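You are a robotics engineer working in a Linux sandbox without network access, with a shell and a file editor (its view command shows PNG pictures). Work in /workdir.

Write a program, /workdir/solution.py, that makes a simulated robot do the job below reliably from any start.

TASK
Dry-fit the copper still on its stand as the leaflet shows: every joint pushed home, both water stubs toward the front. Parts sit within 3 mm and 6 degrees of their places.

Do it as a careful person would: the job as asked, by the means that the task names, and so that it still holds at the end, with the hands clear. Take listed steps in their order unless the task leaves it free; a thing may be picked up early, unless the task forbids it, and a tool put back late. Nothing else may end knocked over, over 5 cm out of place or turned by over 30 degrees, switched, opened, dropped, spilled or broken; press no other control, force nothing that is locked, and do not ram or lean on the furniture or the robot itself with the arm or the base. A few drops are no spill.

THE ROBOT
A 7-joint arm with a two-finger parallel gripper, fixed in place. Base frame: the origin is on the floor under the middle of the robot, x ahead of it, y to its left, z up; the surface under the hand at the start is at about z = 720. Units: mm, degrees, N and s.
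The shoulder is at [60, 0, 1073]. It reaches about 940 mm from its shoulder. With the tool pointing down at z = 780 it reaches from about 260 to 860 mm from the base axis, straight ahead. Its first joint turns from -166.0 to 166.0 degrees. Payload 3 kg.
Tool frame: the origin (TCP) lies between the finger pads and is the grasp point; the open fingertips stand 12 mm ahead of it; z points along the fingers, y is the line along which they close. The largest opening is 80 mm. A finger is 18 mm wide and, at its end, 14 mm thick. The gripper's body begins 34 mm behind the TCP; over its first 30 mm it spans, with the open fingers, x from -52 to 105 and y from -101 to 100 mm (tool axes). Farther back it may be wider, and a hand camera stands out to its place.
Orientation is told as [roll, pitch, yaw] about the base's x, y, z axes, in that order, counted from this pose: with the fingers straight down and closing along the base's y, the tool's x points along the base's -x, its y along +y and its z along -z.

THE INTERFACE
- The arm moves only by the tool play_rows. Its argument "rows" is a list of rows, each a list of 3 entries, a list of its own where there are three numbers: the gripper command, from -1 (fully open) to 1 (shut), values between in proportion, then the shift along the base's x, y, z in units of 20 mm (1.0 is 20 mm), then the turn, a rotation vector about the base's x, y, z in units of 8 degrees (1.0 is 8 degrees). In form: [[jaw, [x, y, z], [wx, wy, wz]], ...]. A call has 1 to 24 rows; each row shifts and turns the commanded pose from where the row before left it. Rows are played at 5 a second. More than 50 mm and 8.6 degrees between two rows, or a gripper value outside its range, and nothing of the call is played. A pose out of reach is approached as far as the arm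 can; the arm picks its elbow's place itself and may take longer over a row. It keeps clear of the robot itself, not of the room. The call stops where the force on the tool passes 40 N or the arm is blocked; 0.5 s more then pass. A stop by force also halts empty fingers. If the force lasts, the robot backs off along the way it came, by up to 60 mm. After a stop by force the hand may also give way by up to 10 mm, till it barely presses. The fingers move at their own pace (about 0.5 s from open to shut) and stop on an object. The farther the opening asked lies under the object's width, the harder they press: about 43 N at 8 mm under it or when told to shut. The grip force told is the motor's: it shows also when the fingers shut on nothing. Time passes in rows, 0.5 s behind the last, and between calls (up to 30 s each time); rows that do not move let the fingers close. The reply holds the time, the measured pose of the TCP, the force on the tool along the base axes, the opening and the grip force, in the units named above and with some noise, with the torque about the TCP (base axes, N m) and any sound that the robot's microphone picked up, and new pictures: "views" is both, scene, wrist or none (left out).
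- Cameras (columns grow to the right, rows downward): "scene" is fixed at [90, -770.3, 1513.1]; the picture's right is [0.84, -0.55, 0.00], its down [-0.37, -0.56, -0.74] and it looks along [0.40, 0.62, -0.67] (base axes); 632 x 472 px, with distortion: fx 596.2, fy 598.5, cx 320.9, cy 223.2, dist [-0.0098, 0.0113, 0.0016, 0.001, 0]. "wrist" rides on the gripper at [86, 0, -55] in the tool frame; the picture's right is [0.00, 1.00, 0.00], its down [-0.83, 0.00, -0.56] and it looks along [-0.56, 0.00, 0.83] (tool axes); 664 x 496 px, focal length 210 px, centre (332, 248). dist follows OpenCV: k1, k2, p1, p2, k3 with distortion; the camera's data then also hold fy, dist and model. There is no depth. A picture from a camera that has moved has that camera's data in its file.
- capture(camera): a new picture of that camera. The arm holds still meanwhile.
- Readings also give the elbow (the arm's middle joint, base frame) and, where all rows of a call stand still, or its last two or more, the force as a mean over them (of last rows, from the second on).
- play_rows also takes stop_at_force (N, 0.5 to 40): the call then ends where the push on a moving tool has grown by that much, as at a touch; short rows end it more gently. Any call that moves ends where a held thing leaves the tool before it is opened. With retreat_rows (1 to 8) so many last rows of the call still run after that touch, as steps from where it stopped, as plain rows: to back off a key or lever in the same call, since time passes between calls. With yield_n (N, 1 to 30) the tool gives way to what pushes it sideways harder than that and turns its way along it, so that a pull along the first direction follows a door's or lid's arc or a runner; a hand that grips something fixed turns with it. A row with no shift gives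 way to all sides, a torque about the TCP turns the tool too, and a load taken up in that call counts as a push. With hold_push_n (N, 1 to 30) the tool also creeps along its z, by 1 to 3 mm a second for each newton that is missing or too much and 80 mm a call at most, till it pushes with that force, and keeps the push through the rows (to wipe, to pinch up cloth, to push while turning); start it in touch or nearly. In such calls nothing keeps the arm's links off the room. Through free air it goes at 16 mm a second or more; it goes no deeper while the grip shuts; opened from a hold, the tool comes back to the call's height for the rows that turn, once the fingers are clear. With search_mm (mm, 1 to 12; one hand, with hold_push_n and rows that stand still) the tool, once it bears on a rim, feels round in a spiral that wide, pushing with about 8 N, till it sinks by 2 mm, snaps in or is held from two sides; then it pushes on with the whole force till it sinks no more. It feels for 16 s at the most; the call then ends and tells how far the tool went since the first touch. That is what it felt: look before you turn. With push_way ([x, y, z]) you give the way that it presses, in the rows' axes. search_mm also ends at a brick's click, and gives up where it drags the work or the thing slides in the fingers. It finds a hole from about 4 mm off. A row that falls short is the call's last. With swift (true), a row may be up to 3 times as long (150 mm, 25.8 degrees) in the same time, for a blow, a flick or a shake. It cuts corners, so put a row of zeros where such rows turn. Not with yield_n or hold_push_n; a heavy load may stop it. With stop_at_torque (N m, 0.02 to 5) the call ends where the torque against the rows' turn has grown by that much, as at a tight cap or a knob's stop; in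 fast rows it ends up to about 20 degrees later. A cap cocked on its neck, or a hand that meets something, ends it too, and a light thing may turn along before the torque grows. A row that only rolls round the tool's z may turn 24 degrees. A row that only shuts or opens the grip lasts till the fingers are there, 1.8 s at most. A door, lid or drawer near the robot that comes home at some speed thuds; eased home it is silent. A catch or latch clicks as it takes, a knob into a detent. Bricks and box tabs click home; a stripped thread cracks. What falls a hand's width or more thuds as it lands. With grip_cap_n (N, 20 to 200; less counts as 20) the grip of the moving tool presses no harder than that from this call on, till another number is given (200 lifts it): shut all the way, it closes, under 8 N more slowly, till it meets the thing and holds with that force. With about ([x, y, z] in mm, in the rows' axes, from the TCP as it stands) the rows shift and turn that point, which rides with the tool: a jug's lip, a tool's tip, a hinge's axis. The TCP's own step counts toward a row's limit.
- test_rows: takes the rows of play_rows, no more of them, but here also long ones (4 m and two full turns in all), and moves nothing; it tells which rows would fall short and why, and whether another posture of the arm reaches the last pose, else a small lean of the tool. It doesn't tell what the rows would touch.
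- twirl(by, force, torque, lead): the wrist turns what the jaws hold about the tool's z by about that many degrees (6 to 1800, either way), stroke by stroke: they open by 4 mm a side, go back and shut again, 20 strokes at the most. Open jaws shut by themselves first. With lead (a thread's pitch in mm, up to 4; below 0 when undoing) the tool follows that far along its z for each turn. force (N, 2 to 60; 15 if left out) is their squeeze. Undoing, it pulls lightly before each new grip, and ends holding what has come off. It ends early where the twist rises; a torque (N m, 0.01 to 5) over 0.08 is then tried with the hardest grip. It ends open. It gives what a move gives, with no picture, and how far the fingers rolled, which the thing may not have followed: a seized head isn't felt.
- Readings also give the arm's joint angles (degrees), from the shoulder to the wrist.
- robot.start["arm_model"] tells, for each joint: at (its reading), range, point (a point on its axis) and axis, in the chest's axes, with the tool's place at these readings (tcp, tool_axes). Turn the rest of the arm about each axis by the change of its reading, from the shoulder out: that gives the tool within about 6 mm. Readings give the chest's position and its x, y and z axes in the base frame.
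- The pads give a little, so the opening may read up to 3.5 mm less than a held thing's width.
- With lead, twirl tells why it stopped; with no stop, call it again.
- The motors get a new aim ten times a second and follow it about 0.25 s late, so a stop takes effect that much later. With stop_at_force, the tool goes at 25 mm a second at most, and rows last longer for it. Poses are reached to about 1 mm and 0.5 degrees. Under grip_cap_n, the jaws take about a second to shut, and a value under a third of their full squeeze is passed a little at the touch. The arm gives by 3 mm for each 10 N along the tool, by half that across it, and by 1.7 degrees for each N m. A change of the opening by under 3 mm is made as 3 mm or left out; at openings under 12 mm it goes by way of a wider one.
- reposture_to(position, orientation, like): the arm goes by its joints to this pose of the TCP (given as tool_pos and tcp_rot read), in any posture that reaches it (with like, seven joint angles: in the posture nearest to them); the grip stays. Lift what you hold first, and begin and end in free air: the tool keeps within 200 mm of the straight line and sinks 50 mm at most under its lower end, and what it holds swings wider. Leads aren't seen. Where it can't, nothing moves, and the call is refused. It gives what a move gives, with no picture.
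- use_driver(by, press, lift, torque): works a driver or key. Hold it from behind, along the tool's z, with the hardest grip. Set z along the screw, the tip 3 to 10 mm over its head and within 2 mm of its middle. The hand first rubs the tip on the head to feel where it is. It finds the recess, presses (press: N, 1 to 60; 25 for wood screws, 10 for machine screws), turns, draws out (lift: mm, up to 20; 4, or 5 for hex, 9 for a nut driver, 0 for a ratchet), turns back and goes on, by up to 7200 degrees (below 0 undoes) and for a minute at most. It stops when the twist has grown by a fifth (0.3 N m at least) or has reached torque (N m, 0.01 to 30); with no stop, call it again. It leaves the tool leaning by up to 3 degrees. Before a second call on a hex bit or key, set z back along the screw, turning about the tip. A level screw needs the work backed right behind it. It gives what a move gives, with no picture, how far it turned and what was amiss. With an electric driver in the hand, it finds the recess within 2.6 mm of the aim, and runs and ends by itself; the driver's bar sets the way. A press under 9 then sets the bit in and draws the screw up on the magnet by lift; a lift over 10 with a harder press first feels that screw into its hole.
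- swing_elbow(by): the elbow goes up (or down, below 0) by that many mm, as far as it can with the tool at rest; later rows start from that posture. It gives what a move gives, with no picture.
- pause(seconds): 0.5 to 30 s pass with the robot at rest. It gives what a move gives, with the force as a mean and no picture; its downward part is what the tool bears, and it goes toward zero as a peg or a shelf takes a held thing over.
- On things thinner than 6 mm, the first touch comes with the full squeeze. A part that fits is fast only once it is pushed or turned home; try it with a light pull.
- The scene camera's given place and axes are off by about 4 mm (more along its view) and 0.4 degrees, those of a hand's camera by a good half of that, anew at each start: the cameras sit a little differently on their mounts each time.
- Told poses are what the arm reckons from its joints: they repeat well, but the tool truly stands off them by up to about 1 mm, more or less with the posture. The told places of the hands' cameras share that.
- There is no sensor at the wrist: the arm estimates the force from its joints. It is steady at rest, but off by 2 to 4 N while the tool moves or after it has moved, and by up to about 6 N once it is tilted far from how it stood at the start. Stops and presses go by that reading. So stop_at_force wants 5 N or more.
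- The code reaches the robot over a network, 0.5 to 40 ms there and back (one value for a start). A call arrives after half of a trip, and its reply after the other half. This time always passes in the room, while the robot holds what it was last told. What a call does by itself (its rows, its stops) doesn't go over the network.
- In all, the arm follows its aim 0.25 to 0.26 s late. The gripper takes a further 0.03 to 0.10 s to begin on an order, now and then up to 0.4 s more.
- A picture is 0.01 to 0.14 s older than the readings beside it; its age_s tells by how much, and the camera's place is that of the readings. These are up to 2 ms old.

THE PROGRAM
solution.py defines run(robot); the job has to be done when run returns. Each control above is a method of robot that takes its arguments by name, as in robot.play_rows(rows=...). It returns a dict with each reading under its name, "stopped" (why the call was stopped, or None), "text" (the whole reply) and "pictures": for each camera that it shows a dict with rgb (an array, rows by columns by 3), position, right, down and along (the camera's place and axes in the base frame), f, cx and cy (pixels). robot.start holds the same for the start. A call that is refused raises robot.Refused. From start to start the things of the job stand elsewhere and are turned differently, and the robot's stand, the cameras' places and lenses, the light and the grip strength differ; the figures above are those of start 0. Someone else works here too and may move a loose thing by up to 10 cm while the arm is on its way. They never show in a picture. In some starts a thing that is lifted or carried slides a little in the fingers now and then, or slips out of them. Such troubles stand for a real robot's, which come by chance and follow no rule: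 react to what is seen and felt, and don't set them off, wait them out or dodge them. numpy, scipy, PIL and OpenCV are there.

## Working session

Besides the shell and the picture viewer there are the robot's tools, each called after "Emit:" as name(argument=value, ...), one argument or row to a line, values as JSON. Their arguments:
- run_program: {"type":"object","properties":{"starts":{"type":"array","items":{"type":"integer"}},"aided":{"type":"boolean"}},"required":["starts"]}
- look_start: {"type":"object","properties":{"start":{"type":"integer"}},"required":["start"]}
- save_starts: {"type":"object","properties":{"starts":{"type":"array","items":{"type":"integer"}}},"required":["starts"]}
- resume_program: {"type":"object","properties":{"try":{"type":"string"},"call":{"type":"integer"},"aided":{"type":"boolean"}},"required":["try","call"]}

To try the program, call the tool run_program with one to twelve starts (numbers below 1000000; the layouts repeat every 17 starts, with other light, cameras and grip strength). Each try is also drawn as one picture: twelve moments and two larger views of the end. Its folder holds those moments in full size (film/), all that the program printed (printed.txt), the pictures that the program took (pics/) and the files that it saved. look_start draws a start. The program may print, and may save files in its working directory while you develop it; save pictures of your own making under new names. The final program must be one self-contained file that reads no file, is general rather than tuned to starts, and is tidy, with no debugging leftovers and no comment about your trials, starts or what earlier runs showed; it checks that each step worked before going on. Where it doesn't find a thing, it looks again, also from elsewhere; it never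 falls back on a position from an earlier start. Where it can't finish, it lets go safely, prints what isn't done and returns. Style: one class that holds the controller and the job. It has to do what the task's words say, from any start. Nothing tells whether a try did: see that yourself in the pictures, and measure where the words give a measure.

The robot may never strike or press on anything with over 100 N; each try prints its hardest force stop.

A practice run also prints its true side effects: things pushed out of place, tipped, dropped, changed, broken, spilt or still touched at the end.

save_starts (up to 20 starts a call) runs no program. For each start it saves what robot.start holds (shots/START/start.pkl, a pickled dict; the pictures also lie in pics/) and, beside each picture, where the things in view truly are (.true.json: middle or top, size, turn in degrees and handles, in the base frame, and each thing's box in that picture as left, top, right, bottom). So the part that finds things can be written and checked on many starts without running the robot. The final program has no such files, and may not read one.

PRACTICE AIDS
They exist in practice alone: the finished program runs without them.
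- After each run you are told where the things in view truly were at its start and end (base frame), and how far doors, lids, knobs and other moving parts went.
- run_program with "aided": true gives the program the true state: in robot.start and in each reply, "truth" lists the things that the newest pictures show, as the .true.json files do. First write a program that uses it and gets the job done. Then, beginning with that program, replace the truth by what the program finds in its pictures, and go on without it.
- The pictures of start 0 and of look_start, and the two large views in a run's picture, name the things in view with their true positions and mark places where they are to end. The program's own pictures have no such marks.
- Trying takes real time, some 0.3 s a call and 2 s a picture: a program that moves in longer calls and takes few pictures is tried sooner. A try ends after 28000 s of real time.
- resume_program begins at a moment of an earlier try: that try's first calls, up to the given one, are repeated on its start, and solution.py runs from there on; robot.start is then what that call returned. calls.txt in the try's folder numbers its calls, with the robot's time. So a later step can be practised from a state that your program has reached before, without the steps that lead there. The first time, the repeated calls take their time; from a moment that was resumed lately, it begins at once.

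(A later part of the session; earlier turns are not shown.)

```bash
cd /workdir && cat dev/src/20_see.py dev/src/30_kit.py
```

```text
    # ---------------------------------------------------------------- pictures and outlines

    def view(self, picture, reading):
        """A wrist picture with the tool's pose, as brightness and two colour differences."""
        left, _, right = np.linalg.svd(np.c_[picture["right"], picture["down"], picture["along"]])
        tool = shift(reading["tool_pos"])
        tool[:3, :3] = left @ right @ CAMERA_MOUNT[:3, :3].T
        rgb = picture["rgb"].astype(np.float32)
        rgb *= 110 / max(rgb[:300].mean(), 30)
        image = cv2.GaussianBlur(rgb @ np.float32([[.33, 1.1, .3], [.45, -1.1, .3], [.22, 0, -.6]]), (0, 0), 0.5)
        grain = np.median(norm(image[:300, 1:] - image[:300, :-1], axis=2))
        return Record(tool=tool, rgb=rgb, image=image, faint=2.5 + 0.8 * grain, opening=reading["width"],
                      focus=picture["f"], centre=np.array([picture["cx"], picture["cy"]]) - 0.5,
                      held=self.carried())

    def carried(self):
        """What the hand holds, as a list of bodies with their poses in the tool's frame."""
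        return [(SHAPES[self.held.kind], self.held.in_hand)] if self.held else []

    def snap(self):
        return self.view(self.robot.capture(camera="wrist")["pictures"]["wrist"], self.reading)

    def project(self, view, points):
        """Pixels, depths and whether the points are inside the picture."""
        local = apply(inv(view.tool @ self.mount), points)
        depth = np.maximum(local[..., 2:], 1)
        pixels = local[..., :2] / depth * view.focus + view.centre
        inside = (local[..., 2] > 15) & ((pixels > 4) & (pixels < 2 * view.centre - 4)).all(-1)
        return pixels, depth, inside

    @staticmethod
    def behind_boxes(points, eye, boxes, grow):
        rays = (eye - points)[:, None]
        rays = np.where(abs(rays) < 1e-9, 1e-9, rays)
        a, b = (boxes[:, 0] - grow - points[:, None]) / rays, (boxes[:, 1] + grow - points[:, None]) / rays
        enter, leave = np.minimum(a, b).max(2), np.maximum(a, b).min(2)
        return ((enter < leave) & (leave > 0.003) & (enter < 1)).any(1)

    def behind_hand(self, view, points):
        to_tool = inv(view.tool)
        boxes = np.concatenate([HAND_BOXES[:1], self.finger_boxes(view.opening)])
        points, eye = apply(to_tool, points), self.mount[:3, 3]
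        return np.any([self.behind_boxes(points, eye, boxes, 0.8)] + [self.behind(*held, points, eye) for held in view.held], 0)

    def behind(self, body, pose, points, eye):
        """Which points a body hides from the eye."""
        hidden = self.behind_boxes(apply(inv(pose), points), apply(inv(pose), eye), body.boxes, -0.2)
        for shell in body.lathes:
            to_shell = inv(pose @ shell.frame)
            start = apply(to_shell, points)
            ray = apply(to_shell, eye) - start
            length = norm(ray, axis=1, keepdims=True)
            ray /= length
            radius, height = shell.profile[:, 0] - 0.4, shell.profile[:, 1].copy()
            height[[0, -1]] += 0.15, -0.15
            rise = np.maximum(np.diff(height), 1e-3)
            slope = np.diff(radius) / rise
            here, change = radius[:-1] + slope * (start[:, 2:] - height[:-1]), slope * ray[:, 2:]
            a = (ray[:, :2] ** 2).sum(1, keepdims=True) - change ** 2 + 1e-12
            b = (ray[:, :2] * start[:, :2]).sum(1, keepdims=True) - here * change
            root = b * b - a * ((start[:, :2] ** 2).sum(1, keepdims=True) - here ** 2)
            for side in (1, -1):
                far = (side * np.sqrt(np.maximum(root, 0)) - b) / a
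                share = (start[:, 2:] + far * ray[:, 2:] - height[:-1]) / rise
                hidden |= ((root > 0) & (far > 0.3) & (far < length) & (share >= 0) & (share <= 1)).any(1)
        return hidden

    def outline(self, body, pose, eye, spacing):
        """Points on a body's visible edges, with tangents, outward directions and polarity.

        The polarity is 1 at a bore's edge (darker inside), -1 at the rim round it and 0 elsewhere.
        """
        pieces = []

        def add(frame, points, tangents, outward, polarity):
            tangents, outward = (np.broadcast_to(v, points.shape) @ frame[:3, :3].T for v in (tangents, outward))
            pieces.append((apply(frame, points), tangents, outward, np.full(len(points), polarity)))

        def add_line(frame, a, b, outward):
            count = int(np.clip(norm(b - a) / spacing, 1, 40))
            add(frame, a + (np.arange(count)[:, None] + 0.5) / count * (b - a), b - a, outward, 0)

        for shell in body.lathes:
            frame, profile = pose @ shell.frame, shell.profile
            seen_from = apply(inv(frame), eye)
            rings = {i: (*corner, 0) for i, corner in enumerate(profile) if i not in shell.smooth}
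            for end, bore, side in ((0, shell.bores[0], -1), (len(profile) - 1, shell.bores[1], 1)):
                if bore and side * (seen_from[2] - profile[end, 1]) > 0:
                    rings[end], rings[-1 - end] = (*profile[end], -1), (bore, profile[end, 1], 1)
            for radius, height, polarity in rings.values():
                around = np.linspace(0, 2 * np.pi, int(np.clip(2 * np.pi * radius / spacing, 10, 90)), endpoint=False)
                outward = np.c_[np.cos(around), np.sin(around), 0 * around]
                add(frame, outward * radius + height * Z, np.cross(Z, outward), outward, polarity)
            for (r0, z0), (r1, z1) in zip(profile, profile[1:]):
                if z1 - z0 > 3:
                    cosine = (r0 + (r1 - r0) / (z1 - z0) * (seen_from[2] - z0)) / (norm(seen_from[:2]) + 1e-9)
                    for side in (1, -1) if abs(cosine) < 1 else ():
                        around = np.arctan2(seen_from[1], seen_from[0]) + side * np.arccos(cosine)
                        outward = np.array([np.cos(around), np.sin(around), 0])
                        add_line(frame, outward * r0 + z0 * Z, outward * r1 + z1 * Z, outward)
        for (x0, y0, _), (x1, y1, top) in body.boxes:
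            corners = np.array([(x0, y0, top), (x1, y0, top), (x1, y1, top), (x0, y1, top)])
            for a, b in zip(corners, np.roll(corners, 1, 0)):
                add_line(pose, a, b, np.cross(Z, b - a))
        points, *rest = (np.concatenate(column) for column in zip(*pieces))
        seen = ~self.behind(body, pose, points, eye)
        return [column[seen] for column in (points, *rest)]

    def edges(self, body, pose, view, reach, others):
        """Looks across the outline, `reach` pixels either way, for edges in the picture."""
        camera = view.tool @ self.mount
        eye = camera[:3, 3]
        middle = apply(pose, body.points.mean(0))
        points, tangents, outward, polarity = self.outline(body, pose, eye, max(1.5, 3 * norm(eye - middle) / view.focus))
        pixels, depth, seen = self.project(view, points)
        seen &= ~self.behind_hand(view, points)
        for other, other_pose in others:
            if seen.any():
                seen[seen] = ~self.behind(other, other_pose, points[seen], eye)
        if seen.sum() < 5:
            return None
        share = seen.mean()
        points, tangents, outward, polarity, pixels, depth = (
            column[seen] for column in (points, tangents, outward, polarity, pixels, depth))
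        slope = (view.focus * camera[:3, :2].T - (pixels - view.centre)[..., None] * camera[:3, 2]) / depth[..., None]
        along = (slope @ tangents[..., None])[..., 0]
        along /= norm(along, axis=1, keepdims=True) + 1e-9
        across = along[:, ::-1] * (1, -1)
        across *= np.where(np.einsum("ni,nij,nj->n", across, slope, outward) < 0, -1, 1)[:, None]
        offsets = np.arange(-reach - 1, reach + 1.1, 0.5)
        profile = 0
        for side in (-1, 0, 1):
            where = np.float32((pixels + side * along)[:, None] + offsets[:, None] * across[:, None])
            profile += cv2.remap(view.image, where, None, cv2.INTER_CUBIC, borderMode=cv2.BORDER_REPLICATE) / 3
        change = profile[:, 2:] - profile[:, :-2]
        strength = norm(change, axis=2)
        before, here, after = strength[:, :-2], strength[:, 1:-1], strength[:, 2:]
        peak = (here > before) & (here >= after)
        weight = peak * (here ** 2 / (here ** 2 + view.faint ** 2)) ** 2
        weight *= np.where(polarity[:, None] * change[:, 1:-1, 0] < 0, 0.1, 1)
        place = offsets[2:-2] + peak * 0.25 * (before - after) / np.minimum(before - 2 * here + after, -1e-6)
        return Record(points=points, pixels=pixels, polarity=polarity, place=place, weight=weight, view=view, share=share,
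                      gain=np.einsum("ni,nij->nj", across, slope))

    @staticmethod
    def match(found, expected, blur):
        """For each outline point the edge near its expected offset, and how sure that is."""
        near = found.weight * np.exp(-0.5 * ((found.place - expected[:, None]) / blur) ** 2)
        total = near.sum(1)
        return (near * found.place).sum(1) / (total + 1e-9), total / (total + 0.15) * found.weight.max(1)

    def fit(self, body, pose, views, spread, frame=None, blurs=(3, 1.6, 0.9, 0.6), others=(), prior=None,
            calibrate=False):
        """Fits a body's pose to the pictures; returns it with the share of the outline that is seen.

        `spread` tells how far the pose may stray from `prior` along and about the axes of `frame`.
        With `calibrate` the camera's place on the hand is fitted too.
        """
        frame = shift(pose[:3, 3]) if frame is None else frame
        prior = pose if prior is None else prior
        stiffness = np.r_[spread, (4, 4, 4, 0.5, 0.5, 0.5)][:12 if calibrate else 6] ** -2.0
        for blur in blurs:
            seen = [self.edges(body, pose, view, int(2 * blur + 2), others) for view in views]
            seen = [found for found in seen if found]
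            if not seen:
                return pose, 0.0
            stray = np.concatenate(difference(np.eye(4), inv(frame) @ pose @ inv(prior) @ frame))
            if calibrate:
                stray = np.r_[stray, np.concatenate(difference(np.eye(4), inv(CAMERA_MOUNT) @ self.mount))]
            for found in seen:
                movers = [(frame, 1)] + [(found.view.tool @ self.mount, -1)] * calibrate
                found.rows = np.hstack([sign * effect @ mover[:3, :3] for mover, sign in movers for effect in (
                    found.gain, np.radians(np.cross(found.points - mover[:3, 3], found.gain)))])
            step = np.zeros(len(stiffness))
            for _ in range(5):
                matrix, vector = np.diag(stiffness), -stiffness * stray
                for found in seen:
                    offset, weight = self.match(found, found.rows @ step, blur)
                    weighted = found.rows.T * weight / max(blur, 1) ** 2
                    matrix, vector = matrix + weighted @ found.rows, vector + weighted @ offset
                step = np.linalg.solve(matrix, vector)
            pose = frame @ shift(step[:3]) @ turn(step[3:6]) @ inv(frame) @ pose
            if calibrate:
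                self.mount = self.mount @ shift(step[6:9]) @ turn(step[9:])
        hits = [(found.weight * np.exp(-(found.place - (found.rows @ step)[:, None]) ** 2)).max(1) for found in seen]
        return pose, np.concatenate(hits).mean()

    def viewpoints(self, point, distance, azimuth, slant, off_axis=(25, 10, 40)):
        """Tool poses from which the camera sees a point, those nearest the wish first.

        The camera looks along `azimuth` and `slant` degrees off the vertical; the point lies
        `off_axis` degrees from the fingers' direction.
        """
        options = []
        for swing, lean, (rank, off), farther in product(range(-180, 180, 20), (0, -15, 15, 30), enumerate(off_axis),
                                                        (1, 1.3, 1.7)):
            cost = abs(swing) / 30 + abs(lean) / 15 + rank * 0.7 + 5 * (farther - 1)
            options.append((cost, azimuth + swing, slant + lean, off, distance * farther))
        for _, way, lean, off, far in sorted(options):
            eye = apply(shift(point) @ turn(Z, way) @ turn(Y, -lean), far * Z)
            yield shift(eye) @ turn(Z, way) @ turn(Y, off - lean) @ FINGERS_DOWN @ shift(-self.mount[:3, 3])

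    def look_from(self, poses, margin=25):
        """Goes to the first of these poses that is free and in easy reach, and takes a picture."""
        cloud, poses = self.obstacles(), list(poses)
        hand = np.concatenate([HAND_BOXES, self.finger_boxes(self.opening)])
        for limit, pose in [*product([2.2], poses[:80]), *product([np.inf], poses)]:
            if self.in_reach(pose) and self.gap(pose, hand, cloud) >= margin:
                for joints in self.postures(pose):
                    if self.awkwardness(joints) < limit and self.all_gap(joints, cloud) >= margin:
                        self.travel(joints)
                        self.play([], rest=1)
                        return self.snap()
        raise Setback("no place to look from")

    def look_across(self, points):
        """Pictures of some points from both sides of the hand's place, to which it comes back."""
        home, cloud, views = self.aim, self.obstacles(), []
        lens = vars(self.lens) | dict(opening=self.reading["width"], held=self.carried())

        def handicap(pose):
            view = Record(**lens | dict(tool=pose))
            offset = (inv(home) @ pose)[:3, 3]
            seen = self.project(view, points)[2] & ~self.behind_hand(view, points)
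            return abs(abs(offset[1]) - 40) / 50 + norm(offset[::2]) / 120 - 2 * seen.mean()

        for side in (1, -1):
            options = [shift(up * Z) @ home @ shift((0, side * across, -back))
                       for across, back, up in product((0, 20, 40, 60), (0, 30, 60, 90), (0, 35))]
            pose = next((pose for pose in sorted(options, key=handicap) if self.is_free([home, pose], 12, cloud)), home)
            self.glide(home, pose, rest=2)
            views.append(self.snap())
        self.glide(home)
        return views

    # ---------------------------------------------------------------- finding the kit

    @staticmethod
    def top_view(picture, level, grid):
        """A picture laid out on the level plane, and where it is valid."""
        local = (np.dstack([*grid, 0 * grid[0] + level]) - picture["position"]) @ np.c_[
            picture["right"], picture["down"], picture["along"]]
        flat = local[..., :2] / np.maximum(local[..., 2:], 1)
        square = np.minimum((flat ** 2).sum(2, keepdims=True), 4)
        k1, k2 = picture.get("dist", (0, 0))[:2]
        pixels = flat * (1 + k1 * square + k2 * square ** 2) * (picture["f"], picture.get("fy", picture["f"]))
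        pixels += picture["cx"], picture["cy"]
        rows, columns = picture["rgb"].shape[:2]
        valid = (square[..., 0] < 4) & (local[..., 2] > 50) & ((pixels > 0) & (pixels < (columns, rows))).all(2)
        if "dist" not in picture:
            valid &= pixels[..., 1] < picture["cy"] + 55
        image = cv2.remap(cv2.blur(picture["rgb"], (3, 3)), np.float32(pixels), None, cv2.INTER_LINEAR)
        return np.float32(image) + 5, np.float32(valid)

    def spot_kit(self, pictures, level=732, cell=8):
        """The rough pose of the green board with its dark stand on the wooden table, and its score."""
        grid = np.meshgrid(np.arange(-600, 1300, cell), np.arange(-1200, 1200, cell))
        layers = np.zeros((3, *grid[0].shape), np.float32)
        for picture in pictures:
            image, valid = self.top_view(picture, level, grid)
            redness = np.log(image[..., 0] / image[..., 1])
            light = np.log(image.sum(2) / max(picture["rgb"].sum(2).mean(), 1))
            layers += np.stack([np.clip(redness, -0.2, 0.3), np.clip(light, -1, 0.2), 0 * light + 1]) * valid
        offsets = np.dstack(np.meshgrid(*[np.arange(-64, 65) * cell] * 2))

        def mean_in(layer, local, box, inner, outer):
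            distance = np.maximum(box[0][:2] - local, local - box[1][:2]).max(2)
            kernel = np.float32((distance > inner) & (distance < outer))
            total, count = (cv2.filter2D(layers[i], -1, kernel / kernel.sum(), borderType=cv2.BORDER_CONSTANT)
                            for i in (layer, 2))
            return total / (count + 0.1)

        best = (-np.inf, None)
        for yaw in range(-180, 180, 4):
            local = offsets @ turn(Z, yaw)[:2, :2]
            green = mean_in(0, local, BOARD, 0, 35) - mean_in(0, local, BOARD, -45, 0)
            dark = mean_in(1, local, PLATE, 0, 30) - mean_in(1, local, PLATE, -45, 0)
            score = green + 0.5 * np.clip(dark, -1, 0.8 * np.maximum(green, 0) + 0.15)
            at = np.unravel_index(score.argmax(), score.shape)
            best = max(best, (score[at], shift((grid[0][at], grid[1][at], level)) @ turn(Z, yaw)), key=lambda b: b[0])
        return best[1], best[0]

    def find_kit(self, look_round):
        """Finds the board; looks round from high up where the first pictures do not show it well."""
        pictures = list(self.robot.start["pictures"].values())
        for way in (None, 0, 60, -60, 120, -120)[look_round:]:
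            if way is not None:
                self.look_from([turn(Z, way) @ shift((430, 0, 1200)) @ FINGERS_DOWN], margin=0)
                pictures += [self.robot.capture(camera=name)["pictures"][name] for name in ("wrist", "scene")]
            kit, score = self.spot_kit(pictures)
            if score > 0.15:
                self.kit = kit
                return
        raise Setback("the kit board was not found")

    def overview(self, swing=0):
        """Pictures of the table from above the tallest part, along its front and back along its rear."""
        spots = [(x, -90, 0) for x in (-450, -225, 0, 225, 450)] + [(x, 140, 0) for x in (400, 135, -135, -400)]
        side = -1 if apply(inv(self.kit), self.tool[:3, 3])[0] > 0 else 1
        return [self.look_from(self.viewpoints(spot, 410, bearing(self.kit[:3, 1]) + swing, 12, (14, 25)))
                for spot in apply(self.kit, np.multiply(spots, (side, 1, 1)))]

    def calibrate(self, views):
        """Fits the kit's pose and the camera's place on the hand together."""
        self.kit, quality = self.fit(STAND, self.kit, views, (30, 30, 10, 0.02, 0.02, 5), blurs=(8, *CLOSE_BLURS),
                                     calibrate=True)
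        return quality
```

```bash
cd /workdir && cat dev/src/35_parts.py dev/src/40_plan.py
```

```text
    # ---------------------------------------------------------------- finding the parts

    @staticmethod
    def support(spots):
        """The height of what carries a part at these places of the kit."""
        level = np.full(spots.shape[:-1], float(TABLE_LEVEL))
        for low, high in STAND.boxes[::-1]:
            level[((spots[..., :2] > low[:2]) & (spots[..., :2] < high[:2])).all(-1)] = high[2]
        return level

    def colour_maps(self, views):
        """For each view, how much its pixels look like copper, yellow cloth and paper, and which are usable."""
        layers = []
        for view in views:
            logs = np.log(cv2.GaussianBlur(view.rgb, (0, 0), 0.8) + 6)
            camera = view.tool @ self.mount
            pixels = np.dstack(np.meshgrid(*map(np.arange, logs.shape[1::-1])))
            rays = np.dstack([(pixels - view.centre) / view.focus, np.ones(logs.shape[:2])])
            free = ~self.behind_hand(view, apply(camera, 300 * rays[::4, ::4]).reshape(-1, 3))
            free = cv2.resize(np.uint8(free.reshape(rays[::4, ::4].shape[:2])), logs.shape[1::-1])
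            local = inv(self.kit) @ camera
            rays = rays @ local[:3, :3].T
            spots = local[:3, 3] - rays * local[2, 3] / np.minimum(rays[..., 2:], -0.05)
            ground = self.support(spots)
            near = (abs(spots[..., 0]) < 560) & (abs(spots[..., 1] + 35) < 200) & (free > 0)
            layers.append((logs[..., :2] - logs[..., 1:], ground, near, cv2.erode(free, np.ones((9, 9)))))
        for level in (TABLE_LEVEL, 0, PLATE[1][2]):
            if level not in self.tones:
                self.tones[level] = np.median(np.vstack([hue[near & (ground == level)] for hue, ground, near, _ in layers]), 0)
        maps = []
        for hue, ground, _, free in layers:
            usual = sum((ground == level) * tone[0] for level, tone in self.tones.items())
            wood = self.tones[TABLE_LEVEL]
            cloth = np.clip((hue[..., 1] - hue[..., 0] - wood[1] + wood[0] - 0.3) / 0.15, 0, 1)
            copper = np.clip((hue[..., 0] - cv2.dilate(usual, np.ones((5, 5))) - 0.03) / 0.1, 0, 1) * (1 - cloth)
            paper = np.clip((wood[0] - hue[..., 0] - 0.08) / 0.08, 0, 1) * (ground == TABLE_LEVEL)
            maps.append(np.float32(np.dstack([np.log(np.dstack([copper, cloth, paper]) + 0.15), 0 * free + 1]) * free[..., None]))
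        return maps

    def carve(self, views):
        """How surely each cell of the space over the table is copper, cloth or paper in all the views."""
        volume = np.zeros((*SPACE_CELLS[::-1], 4), np.float32)
        for view, colours in zip(views, self.colour_maps(views)):
            lens = np.array([(view.focus, 0, view.centre[0]), (0, view.focus, view.centre[1]), (0, 0, 1)])
            to_pixel = lens @ (inv(view.tool @ self.mount) @ self.kit @ shift(SPACE_CORNER))[:3] * (CELL, CELL, CELL, 1)
            for level, sheet in enumerate(volume):
                plane = np.c_[to_pixel[:, :2], to_pixel[:, 2:] @ (level, 1)]
                sheet += cv2.warpPerspective(colours, plane, SPACE_CELLS[:2], flags=cv2.INTER_LINEAR | cv2.WARP_INVERSE_MAP)
        seen = volume[..., 3:]
        return ((np.exp(volume[..., :3] / np.maximum(seen, 1)) - 0.15) * (seen > 1.9)).transpose(3, 2, 1, 0)

    @staticmethod
    def likeness(copper, kind, pose, places):
        """How well a part fills the carved copper, and leaves the space round it empty, at these cells."""
        score = 0
        for points, weight in zip(TEMPLATES[kind], (1, -1)):
            points = apply(pose, points)
            cells = np.rint(points[(points[:, 2] > points[:, 2].min() + (weight < 0) * 8) & (points[:, 2] < 125)] / CELL)
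            at = np.ravel_multi_index(places.T, copper.shape)[:, None] + np.int32(cells @ copper.strides / copper.itemsize)
            score = score + weight * copper.take(at, mode="clip").mean(1)
        return score

    def candidates(self, copper, kind, count):
        """The likeliest poses of a kind of part."""
        solid = np.float32(copper[..., 2:].max(2) > 0.45)
        spots = np.argwhere(cv2.morphologyEx(cv2.dilate(solid, np.ones((2, 2))), cv2.MORPH_CLOSE, np.ones((13, 13))))
        local = np.c_[spots * CELL + SPACE_CORNER[:2], np.zeros(len(spots))]
        level = self.support(local)
        found = []
        for pose in [turn(Z, yaw) @ rest for rest, yaws in RESTS[kind] for yaw in yaws]:
            turned, lean = apply(pose, SHAPES[kind].points), angle(pose[:3, 2], Z)
            pose = shift(-np.r_[turned.mean(0)[:2], turned[:, 2].min()]) @ pose
            local[:, 2] = TABLE_LEVEL if 1 < lean < 45 else level
            if kind == "stub" and lean > 45:
                local[norm(local[:, None, :2] - CRADLES[:, :2], axis=2).min(1) < 15, 2] = CRADLE_LEVEL
            scores = self.likeness(copper, kind, pose, np.c_[spots, np.int32(np.rint((local[:, 2] - SPACE_CORNER[2]) / CELL))])
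            for _ in range(4):
                best = scores.argmax()
                found.append((scores[best], local[best].copy(), pose))
                scores[norm(local[:, :2] - local[best, :2], axis=1) < 20] = -1
        chosen = []
        for score, place, pose in sorted(found, key=lambda entry: -entry[0]):
            rivals = [other for _, spot, other in chosen if norm(spot[:2] - place[:2]) < 20]
            if len(rivals) < (4 if kind == "tee" else 2) and all(norm(difference(pose, other)[1]) > 35 for other in rivals):
                chosen.append((score, place, pose))
            if len(chosen) == count:
                break
        return [(score, self.kit @ shift(place) @ pose) for score, place, pose in chosen]

    def scenery(self, without=None):
        """The bodies that may hide a part, with their poses."""
        return [(SOCKET, self.kit)] + [(SHAPES[part.kind], part.pose) for part in self.parts
                                       if part is not without and part is not self.held]

    def fit_resting(self, kind, pose, views, others, blurs=(2.2, 1.4, 0.9, 0.6)):
        """Fits a part that rests on the board, on the table or on both."""
        body = SHAPES[kind]
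        middle = apply(pose, body.points.mean(0))
        others = [(other, at) for other, at in others if norm(apply(at, other.points.mean(0)) - middle) < 190]
        frame = shift(middle) @ turn(Z, bearing(pose[:3, 0 if kind == "swan neck" else 2]))
        spin = 25 if kind in KEYED else 0.001
        if kind == "swan neck":
            spread = (8, 8, 4, 0.2, 8, spin)
        elif abs(pose[2, 2]) < 0.7:
            spread = (8, 8, 0.7, spin, 0.2, 25)
        else:
            spread = (8, 8, 4, 8, 8, spin) if kind in ("boiler", "cone") else (8, 8, 0.7, 0.2, 0.2, spin)
        pose, quality = self.fit(body, pose, views, spread, frame, blurs, others)
        return self.steadied(kind, pose), quality

    def steadied(self, kind, pose):
        """A resting pose without the slight lean that a flat support or a cradle rules out."""
        middle = apply(pose, SHAPES[kind].points.mean(0))
        cradled = kind == "stub" and norm(apply(self.kit, CRADLES) - middle, axis=1).min() < 20
        for axis, limit in ((Z, 2.5), (self.kit[:3, 1], 15 * cradled), (-self.kit[:3, 1], 15 * cradled)):
            if angle(pose[:3, 2], axis) < limit:
                return aligning(pose[:3, 2], axis, middle) @ pose
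        return pose

    def fit_leaning(self, kind, pose, views, others, to_beat):
        """Fits a part that may have come to lean on something, if that is clearly better than a given fit."""
        body, fits = SHAPES[kind], [to_beat]
        middle = apply(pose, body.points.mean(0))
        others = [(other, at) for other, at in others if norm(apply(at, other.points.mean(0)) - middle) < 190]
        lean = np.degrees(np.arctan2(12, norm(apply(pose, body.points) - middle, axis=1).max()))
        for axis in (0 * X, X, -X, Y, -Y):
            start = turn(axis, lean, middle) @ pose
            start = shift((apply(pose, body.points)[:, 2].min() - apply(start, body.points)[:, 2].min()) * Z) @ start
            fitted, quality = self.fit(body, start, views, (8, 8, 8, 20, 20, 20), shift(middle), (4, 2.2, 1.4, 0.9, 0.6), others)
            local = apply(inv(self.kit) @ fitted, body.points)
            if -3 < (local[:, 2] - self.support(local)).min() < 17 and quality > to_beat[1] + 0.1:
                fits.append((self.steadied(kind, fitted), quality))
        return max(fits, key=lambda fit: fit[1])

    def best_turned(self, kind, pose, views, others, fit, within=45):
        """The best fit from a pose; a tee's branch, which a highlight can mimic, is tried at other bearings too."""
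        def evidence(result):
            seen = [self.edges(SHAPES[kind], result[0], view, 1, others) for view in views]
            return (result[1] - GONE) * sum(len(found.points) for found in seen if found)

        first = fit(pose)
        if kind != "tee":
            return first
        best = max((fit(pose @ turn(Z, spin)) for spin in range(-within, within + 1, 15) if spin), key=evidence)
        return best if evidence(best) > 1.06 * max(evidence(first), 0) else first

    def best_guess(self, copper, kind, views, fallen):
        """The likeliest pose of a part of this kind, with its score."""
        guesses, others = [], self.scenery()
        for likeness, pose in self.candidates(copper, kind, 40):
            guesses.append((likeness, *self.fit_resting(kind, pose, views, others)))
            guesses.sort(key=lambda guess: -guess[0] - 2 * guess[2])
            if len(guesses) >= 6 and guesses[0][0] + 2 * guesses[0][2] > SURE + 0.2 * (len(guesses) < 14):
                break
        parts = []
        for likeness, pose, quality in guesses[:3 if fallen else 1]:
            if kind == "tee":
                pose, quality = self.best_turned(
                    kind, pose, views, others, lambda start: self.fit_resting(kind, start, views, others), 180)
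            if fallen and quality < CLEAR:
                pose, quality = self.fit_leaning(kind, pose, views, others, (pose, quality))
            parts.append(Record(kind=kind, pose=pose, score=likeness + 2 * quality, placed=False, doubted=False,
                                renewed=False, misses=0))
        return max(parts, key=lambda part: part.score)

    def find_parts(self, views, kinds, fallen=False):
        """Looks for these parts among the copper that the known ones do not account for; returns its guesses."""
        copper, cloth, paper = map(np.ascontiguousarray, self.carve(views))
        self.note_clutter(cloth, paper)

        def strike_out(part):
            cells = (apply(inv(self.kit) @ part.pose, SHAPES[part.kind].points) - SPACE_CORNER) / CELL
            patch = np.zeros(copper.shape[:2], np.uint8)
            cv2.fillConvexPoly(patch, cv2.convexHull(np.int32(cells[:, 1::-1].round())), 1)
            copper[cv2.dilate(patch, np.ones((5, 5))) > 0] = 0

        for part in self.parts:
            strike_out(part)
        copper[paper[..., 0] > 0.5] = 0
        guesses = []
        for kind in sorted(kinds, key=SEARCH_ORDER.index):
            if (copper[..., 2:] > 0.45).any():
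                guesses.append(self.best_guess(copper, kind, views, fallen))
                if guesses[-1].score > FOUND:
                    self.parts.append(guesses[-1])
                    strike_out(guesses[-1])
        return guesses

    def note_clutter(self, cloth, paper):
        """Keeps the cloth, and the leaflet that leans back from its foot, as obstacles."""
        foot = cv2.morphologyEx(np.uint8(paper[..., 0] > 0.5), cv2.MORPH_OPEN, np.ones((5, 5)))
        foot[:, :int((BOARD[1][1] - SPACE_CORNER[1]) / CELL)] = 0
        foot[:, -25:] = 0
        edge = np.array([(x, row.argmax(), 0) for x, row in enumerate(foot) if row.any()][::3]).reshape(-1, 1, 3) * CELL
        sheet = edge + np.arange(0, 330, 10)[:, None] * (0, 0.5, 0.866)
        folds = np.argwhere(cloth[::2, ::2, :16:2] > 0.7) * 2 * CELL
        found = apply(self.kit, np.vstack([sheet.reshape(-1, 3), folds]) + SPACE_CORNER)
        self.clutter = np.vstack([self.clutter, found[cKDTree(self.clutter).query(found)[0] > 6]])

    # ---------------------------------------------------------------- planning grasps

    @staticmethod
    def rolled_up(pose):
        """A round part's pose, turned about its axis so that its x axis points as far up as it can."""
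        return pose @ turn(Z, bearing(pose[2])) if abs(pose[2, 2]) < 0.7 else pose

    @staticmethod
    def spins(kind, pose):
        """The turns about a part's axis at which a hold is tried."""
        start = round(bearing(pose[2])) if abs(pose[2, 2]) < 0.7 else 0
        return (0, 180) if kind == "swan neck" else range(start, start + 360, 15)

    @staticmethod
    def holds(kind, axes, makeshift=False):
        """The ways to hold a part whose axis has to point these ways in turn, with the least they cost."""
        places = HOLDS[kind] + MAKESHIFT_HOLDS.get(kind, []) * makeshift
        grips = [(0.15 * rank + (rank >= len(HOLDS[kind])), width, place @ turn(X, roll) @ turn(Y, side * tilt))
                 for (rank, (place, width)), roll, tilt, side in product(enumerate(places), ROLLS.get(kind, [0]), TILTS, (-1, 1))
                 if (side < 0 or tilt % 180) and (kind != "boiler" or not tilt)]
        for cost, width, pose in grips:
            tilt = angle(pose[:3, 2], Z)
            leans = np.array([abs(angle(axis, Z) - tilt) for axis in axes])
            shorts = (0, 4, 8) if 27 < tilt < 153 else [0]
            for short, (slack, risk) in product(shorts, ((22, 0), (8, 5))) if leans.max() < 95 else ():
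                yield Record(cost=cost + short / 10 + risk, least=cost + short / 10 + risk + ((leans / 80) ** 2).sum(),
                             width=width, opening=min(80, width + slack), pose=pose @ FINGERS_DOWN @ shift(-short * Z))

    def crowding(self, poses, opening, cloud):
        """A cost for how close the hand comes to things at these poses; infinite where it would touch."""
        hand = fingers = 35
        for pose in poses:
            hand = min(hand, self.gap(pose, HAND_BOXES, cloud))
            fingers = min(fingers, self.gap(pose, self.finger_boxes(opening), cloud)) if hand > 5 else 0
            if fingers < 0.5:
                return np.inf
        return 4 * max(0, 1 - hand / 22) ** 2 + 2 * max(0, 1 - fingers / 6) ** 2 + 4 * (fingers < 1.5)

    def way(self, corners, hold, cloud):
        """A way of the hand through three poses, with the fingers shut at the second, and a first guess of its cost."""
        tool = corners[1]
        cost = self.crowding([tool], hold.opening, cloud) if tool[2, 2] < 0.1 else np.inf
        if np.isfinite(cost):
            sweep = self.gap(tool, self.finger_boxes(hold.opening, hold.width), cloud)
            cost += max(0, 1 - sweep / 3) ** 2 + 3 * (sweep < 1) if sweep > 0 else np.inf
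        handicap = (angle(tool[:3, 2], -Z) / 80) ** 2 + sum(norm(difference(tool, other)) < 25 for other in self.tried)
        return Record(cost=cost + handicap, handicap=handicap, corners=corners, opening=hold.opening, joints=None)

    def work_out(self, way, cloud):
        """Finds the best posture from which the arm follows a way, and the way's whole cost."""
        if way.joints is not None or not np.isfinite(way.cost):
            return
        path = self.line(*way.corners, spacing=25)
        crowding = max(way.cost, way.handicap + self.crowding(path, way.opening, cloud))
        way.cost = np.inf
        if np.isfinite(crowding) and all(map(self.in_reach, path)):
            for joints in self.postures(path[0]):
                passed = self.follow(joints, path)
                room = 0 if passed is None else self.arm_gap(passed, cloud).min()
                if room > 3:
                    cost = crowding + 0.4 * max(map(self.awkwardness, passed)) + 3 * max(0, 1 - room / 40) ** 2 + 4 * (room < 10)
                    if cost < way.cost:
                        way.cost, way.joints = cost, joints

    def clears_part(self, kind, grip, hold):
        """Whether the hand can come in and shut on the part with its pads alone touching it."""
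        own = PART_CLOUDS[kind]
        return (self.gap(grip, HAND_BOXES, own, False) > 4
                and self.gap(grip, self.finger_boxes(hold.width + 2), own, False) > 0
                and self.gap(grip @ shift(-20 * Z), self.finger_boxes(hold.opening), own, False) > 3)

    def ways_to_pick(self, kind, pose, hold, spins, cloud):
        ways = {}
        for spin in spins:
            grip = turn(Z, spin) @ hold.pose
            tool = pose @ grip
            way = self.way([tool @ shift(-HOVER * Z), tool, shift(LIFTS.get(kind, 35) * Z) @ tool], hold, cloud)
            if np.isfinite(way.cost) and self.clears_part(kind, grip, hold):
                ways[spin] = way
        return ways

    def ways_to_place(self, seat, hold, spins, cloud):
        tools = {spin: seat.pose @ turn(Z, spin) @ hold.pose for spin in spins}
        ways = {spin: self.way([shift(seat.out * (seat.gates[0] + 15)) @ tool, tool, tool @ shift(-HOVER * Z)], hold, cloud)
                for spin, tool in tools.items()}
        return {spin: way for spin, way in ways.items() if np.isfinite(way.cost)}

    def best_pair(self, picks, places, surcharge, limit, cloud):
        """The cheapest pair of a way to pick and a way to place that costs less than the limit."""
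        best = None
        for least, a, b in sorted((picks[a].cost + places[b].cost + surcharge(b - a), a, b) for a, b in product(picks, places)):
            if least + 0.8 >= limit:
                break
            for way in picks[a], places[b]:
                if picks[a].cost + places[b].cost + surcharge(b - a) < limit:
                    self.work_out(way, cloud)
            cost = picks[a].cost + places[b].cost + surcharge(b - a)
            if cost < limit:
                best, limit = Record(cost=cost, pick=picks[a], place=places[b], spin=b - a), cost
        return best

    def plan(self, part, seats, makeshift=False):
        """The cheapest way to take a part from where it is to one of some seats, or None."""
        cloud, best, limit = self.obstacles(without=[part]), None, 30 if makeshift else 14
        poses, axis = [part.pose], seats[0].pose[:3, 2]
        if part.kind in REVERSIBLE:
            poses.append(part.pose @ shift(SHAPES[part.kind].points[:, 2].max() * Z) @ UPSIDE_DOWN)
            poses = [self.rolled_up(pose) for pose in poses if pose[2, 2] > -0.7]
        trials = [(hold, pose) for pose in poses for hold in self.holds(part.kind, (pose[:3, 2], axis), makeshift)]

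        def surcharge(spin):
            return seats[0].keyed * (spin != 0) * (1.5 + abs(wrap(spin)) / 60)

        for hold, pose in sorted(trials, key=lambda trial: trial[0].least):
            if hold.least + 0.8 > limit:
                break
            spins = self.spins(part.kind, pose)
            picks = self.ways_to_pick(part.kind, pose, hold, spins, cloud)
            for seat in seats if picks else ():
                places = self.ways_to_place(seat, hold, spins, cloud)
                if pair := self.best_pair(picks, places, surcharge, limit - hold.cost, cloud):
                    best, limit = pair, pair.cost + hold.cost
                    best.cost, best.hold, best.pose, best.seat = limit, hold, pose, seat
                    break
        return best

    def plan_nudge(self, part, goal):
        """The cheapest way to grip a part where it is and turn or shift it a little, to the goal."""
        cloud, best, limit = self.obstacles(without=[part]), None, 12.0
        motion = goal @ inv(part.pose)
        for hold in sorted(self.holds(part.kind, [part.pose[:3, 2]]), key=lambda hold: hold.least):
            if hold.least + 0.4 > limit:
                break
            for way in self.ways_to_pick(part.kind, part.pose, hold, self.spins(part.kind, part.pose), cloud).values():
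                hover, tool, _ = way.corners
                way.corners = [hover, tool, motion @ tool, motion @ hover]
                if way.cost + hold.cost + 0.4 < limit:
                    self.work_out(way, cloud)
                    if way.cost + hold.cost < limit:
                        limit = way.cost + hold.cost
                        best = Record(cost=limit, hold=hold, pose=part.pose, pick=way)
        return best

    def plan_shove(self, part):
        """A way for the shut fingers to push a part out of a tight spot, or None."""
        cloud, whole, points = self.obstacles(without=[part]), self.obstacles(), self.surface(part)
        middle, shut, ways = points.mean(0), Record(width=0, opening=0), []
        for heading in range(0, 360, 20):
            frame = shift((*middle[:2], points[:, 2].min() + 15)) @ turn(Z, heading)
            ahead, local = frame[:3, 0], apply(inv(frame), points)
            swept = points + np.arange(10, SHOVE + 1, 10)[:, None, None] * ahead
            end = apply(inv(self.kit), middle + SHOVE * ahead)
            if cloud.query(swept)[0].min() < 2 or self.headroom(swept).min() < -3 or not -190 < end[1] < 200:
                continue
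            back = local[abs(local[:, 1]) < 15, 0].min(initial=0)
            for yaw, lean, far in product(range(0, 360, 30), (0, 25, 50, 70), (14, 24)):
                tool = frame @ shift((back - far) * X) @ turn(Z, yaw) @ turn(Y, lean) @ FINGERS_DOWN
                way = self.way([tool @ shift(-HOVER * Z), tool, shift((SHOVE + far - 10) * ahead) @ tool], shut, whole)
                way.handicap += 6 - min(cloud.query(middle + SHOVE * ahead + 60 * Z)[0], 150) / 25
                way.cost += way.handicap
                ways.append(way)
        for way in sorted(ways, key=lambda way: way.cost):
            self.work_out(way, cloud)
            if np.isfinite(way.cost):
                return way
        return None

    def free_seats(self, part, rest, above=0):
        """Places on the board where a part can be set down in a given way, the roomiest first."""
        cloud, points, seats = self.obstacles(without=[part]), SHAPES[part.kind].points[::5], []
        turned = apply(rest, SHAPES[part.kind].points)
        rest = shift(-np.r_[turned.mean(0)[:2], turned[:, 2].min()]) @ rest
        yaws = range(0, 360, 45) if part.kind in KEYED or abs(rest[2, 2]) < 0.7 else [0]
        variety = np.random.default_rng(sum(self.tries.values()))
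        for x, y, yaw in product(range(-375, 376, 50), range(-160, 101, 40), yaws):
            pose = shift((x, y, above)) @ turn(Z, yaw) @ rest
            if not self.support(apply(pose, points)).any():
                room = cloud.query(apply(self.kit @ pose, points), distance_upper_bound=80)[0].min(initial=80)
                distance = norm(apply(self.kit, (x, y, 0))[:2] - self.shoulder[:2])
                seat = Record(pose=self.kit @ pose, out=Z, gates=(25,), keyed=False)
                seats += [(abs(distance - 480) / 5 - room + variety.uniform(0, 15), seat)] * bool(room > 15)
        return [seat for _, seat in sorted(seats, key=lambda entry: entry[0])]
```

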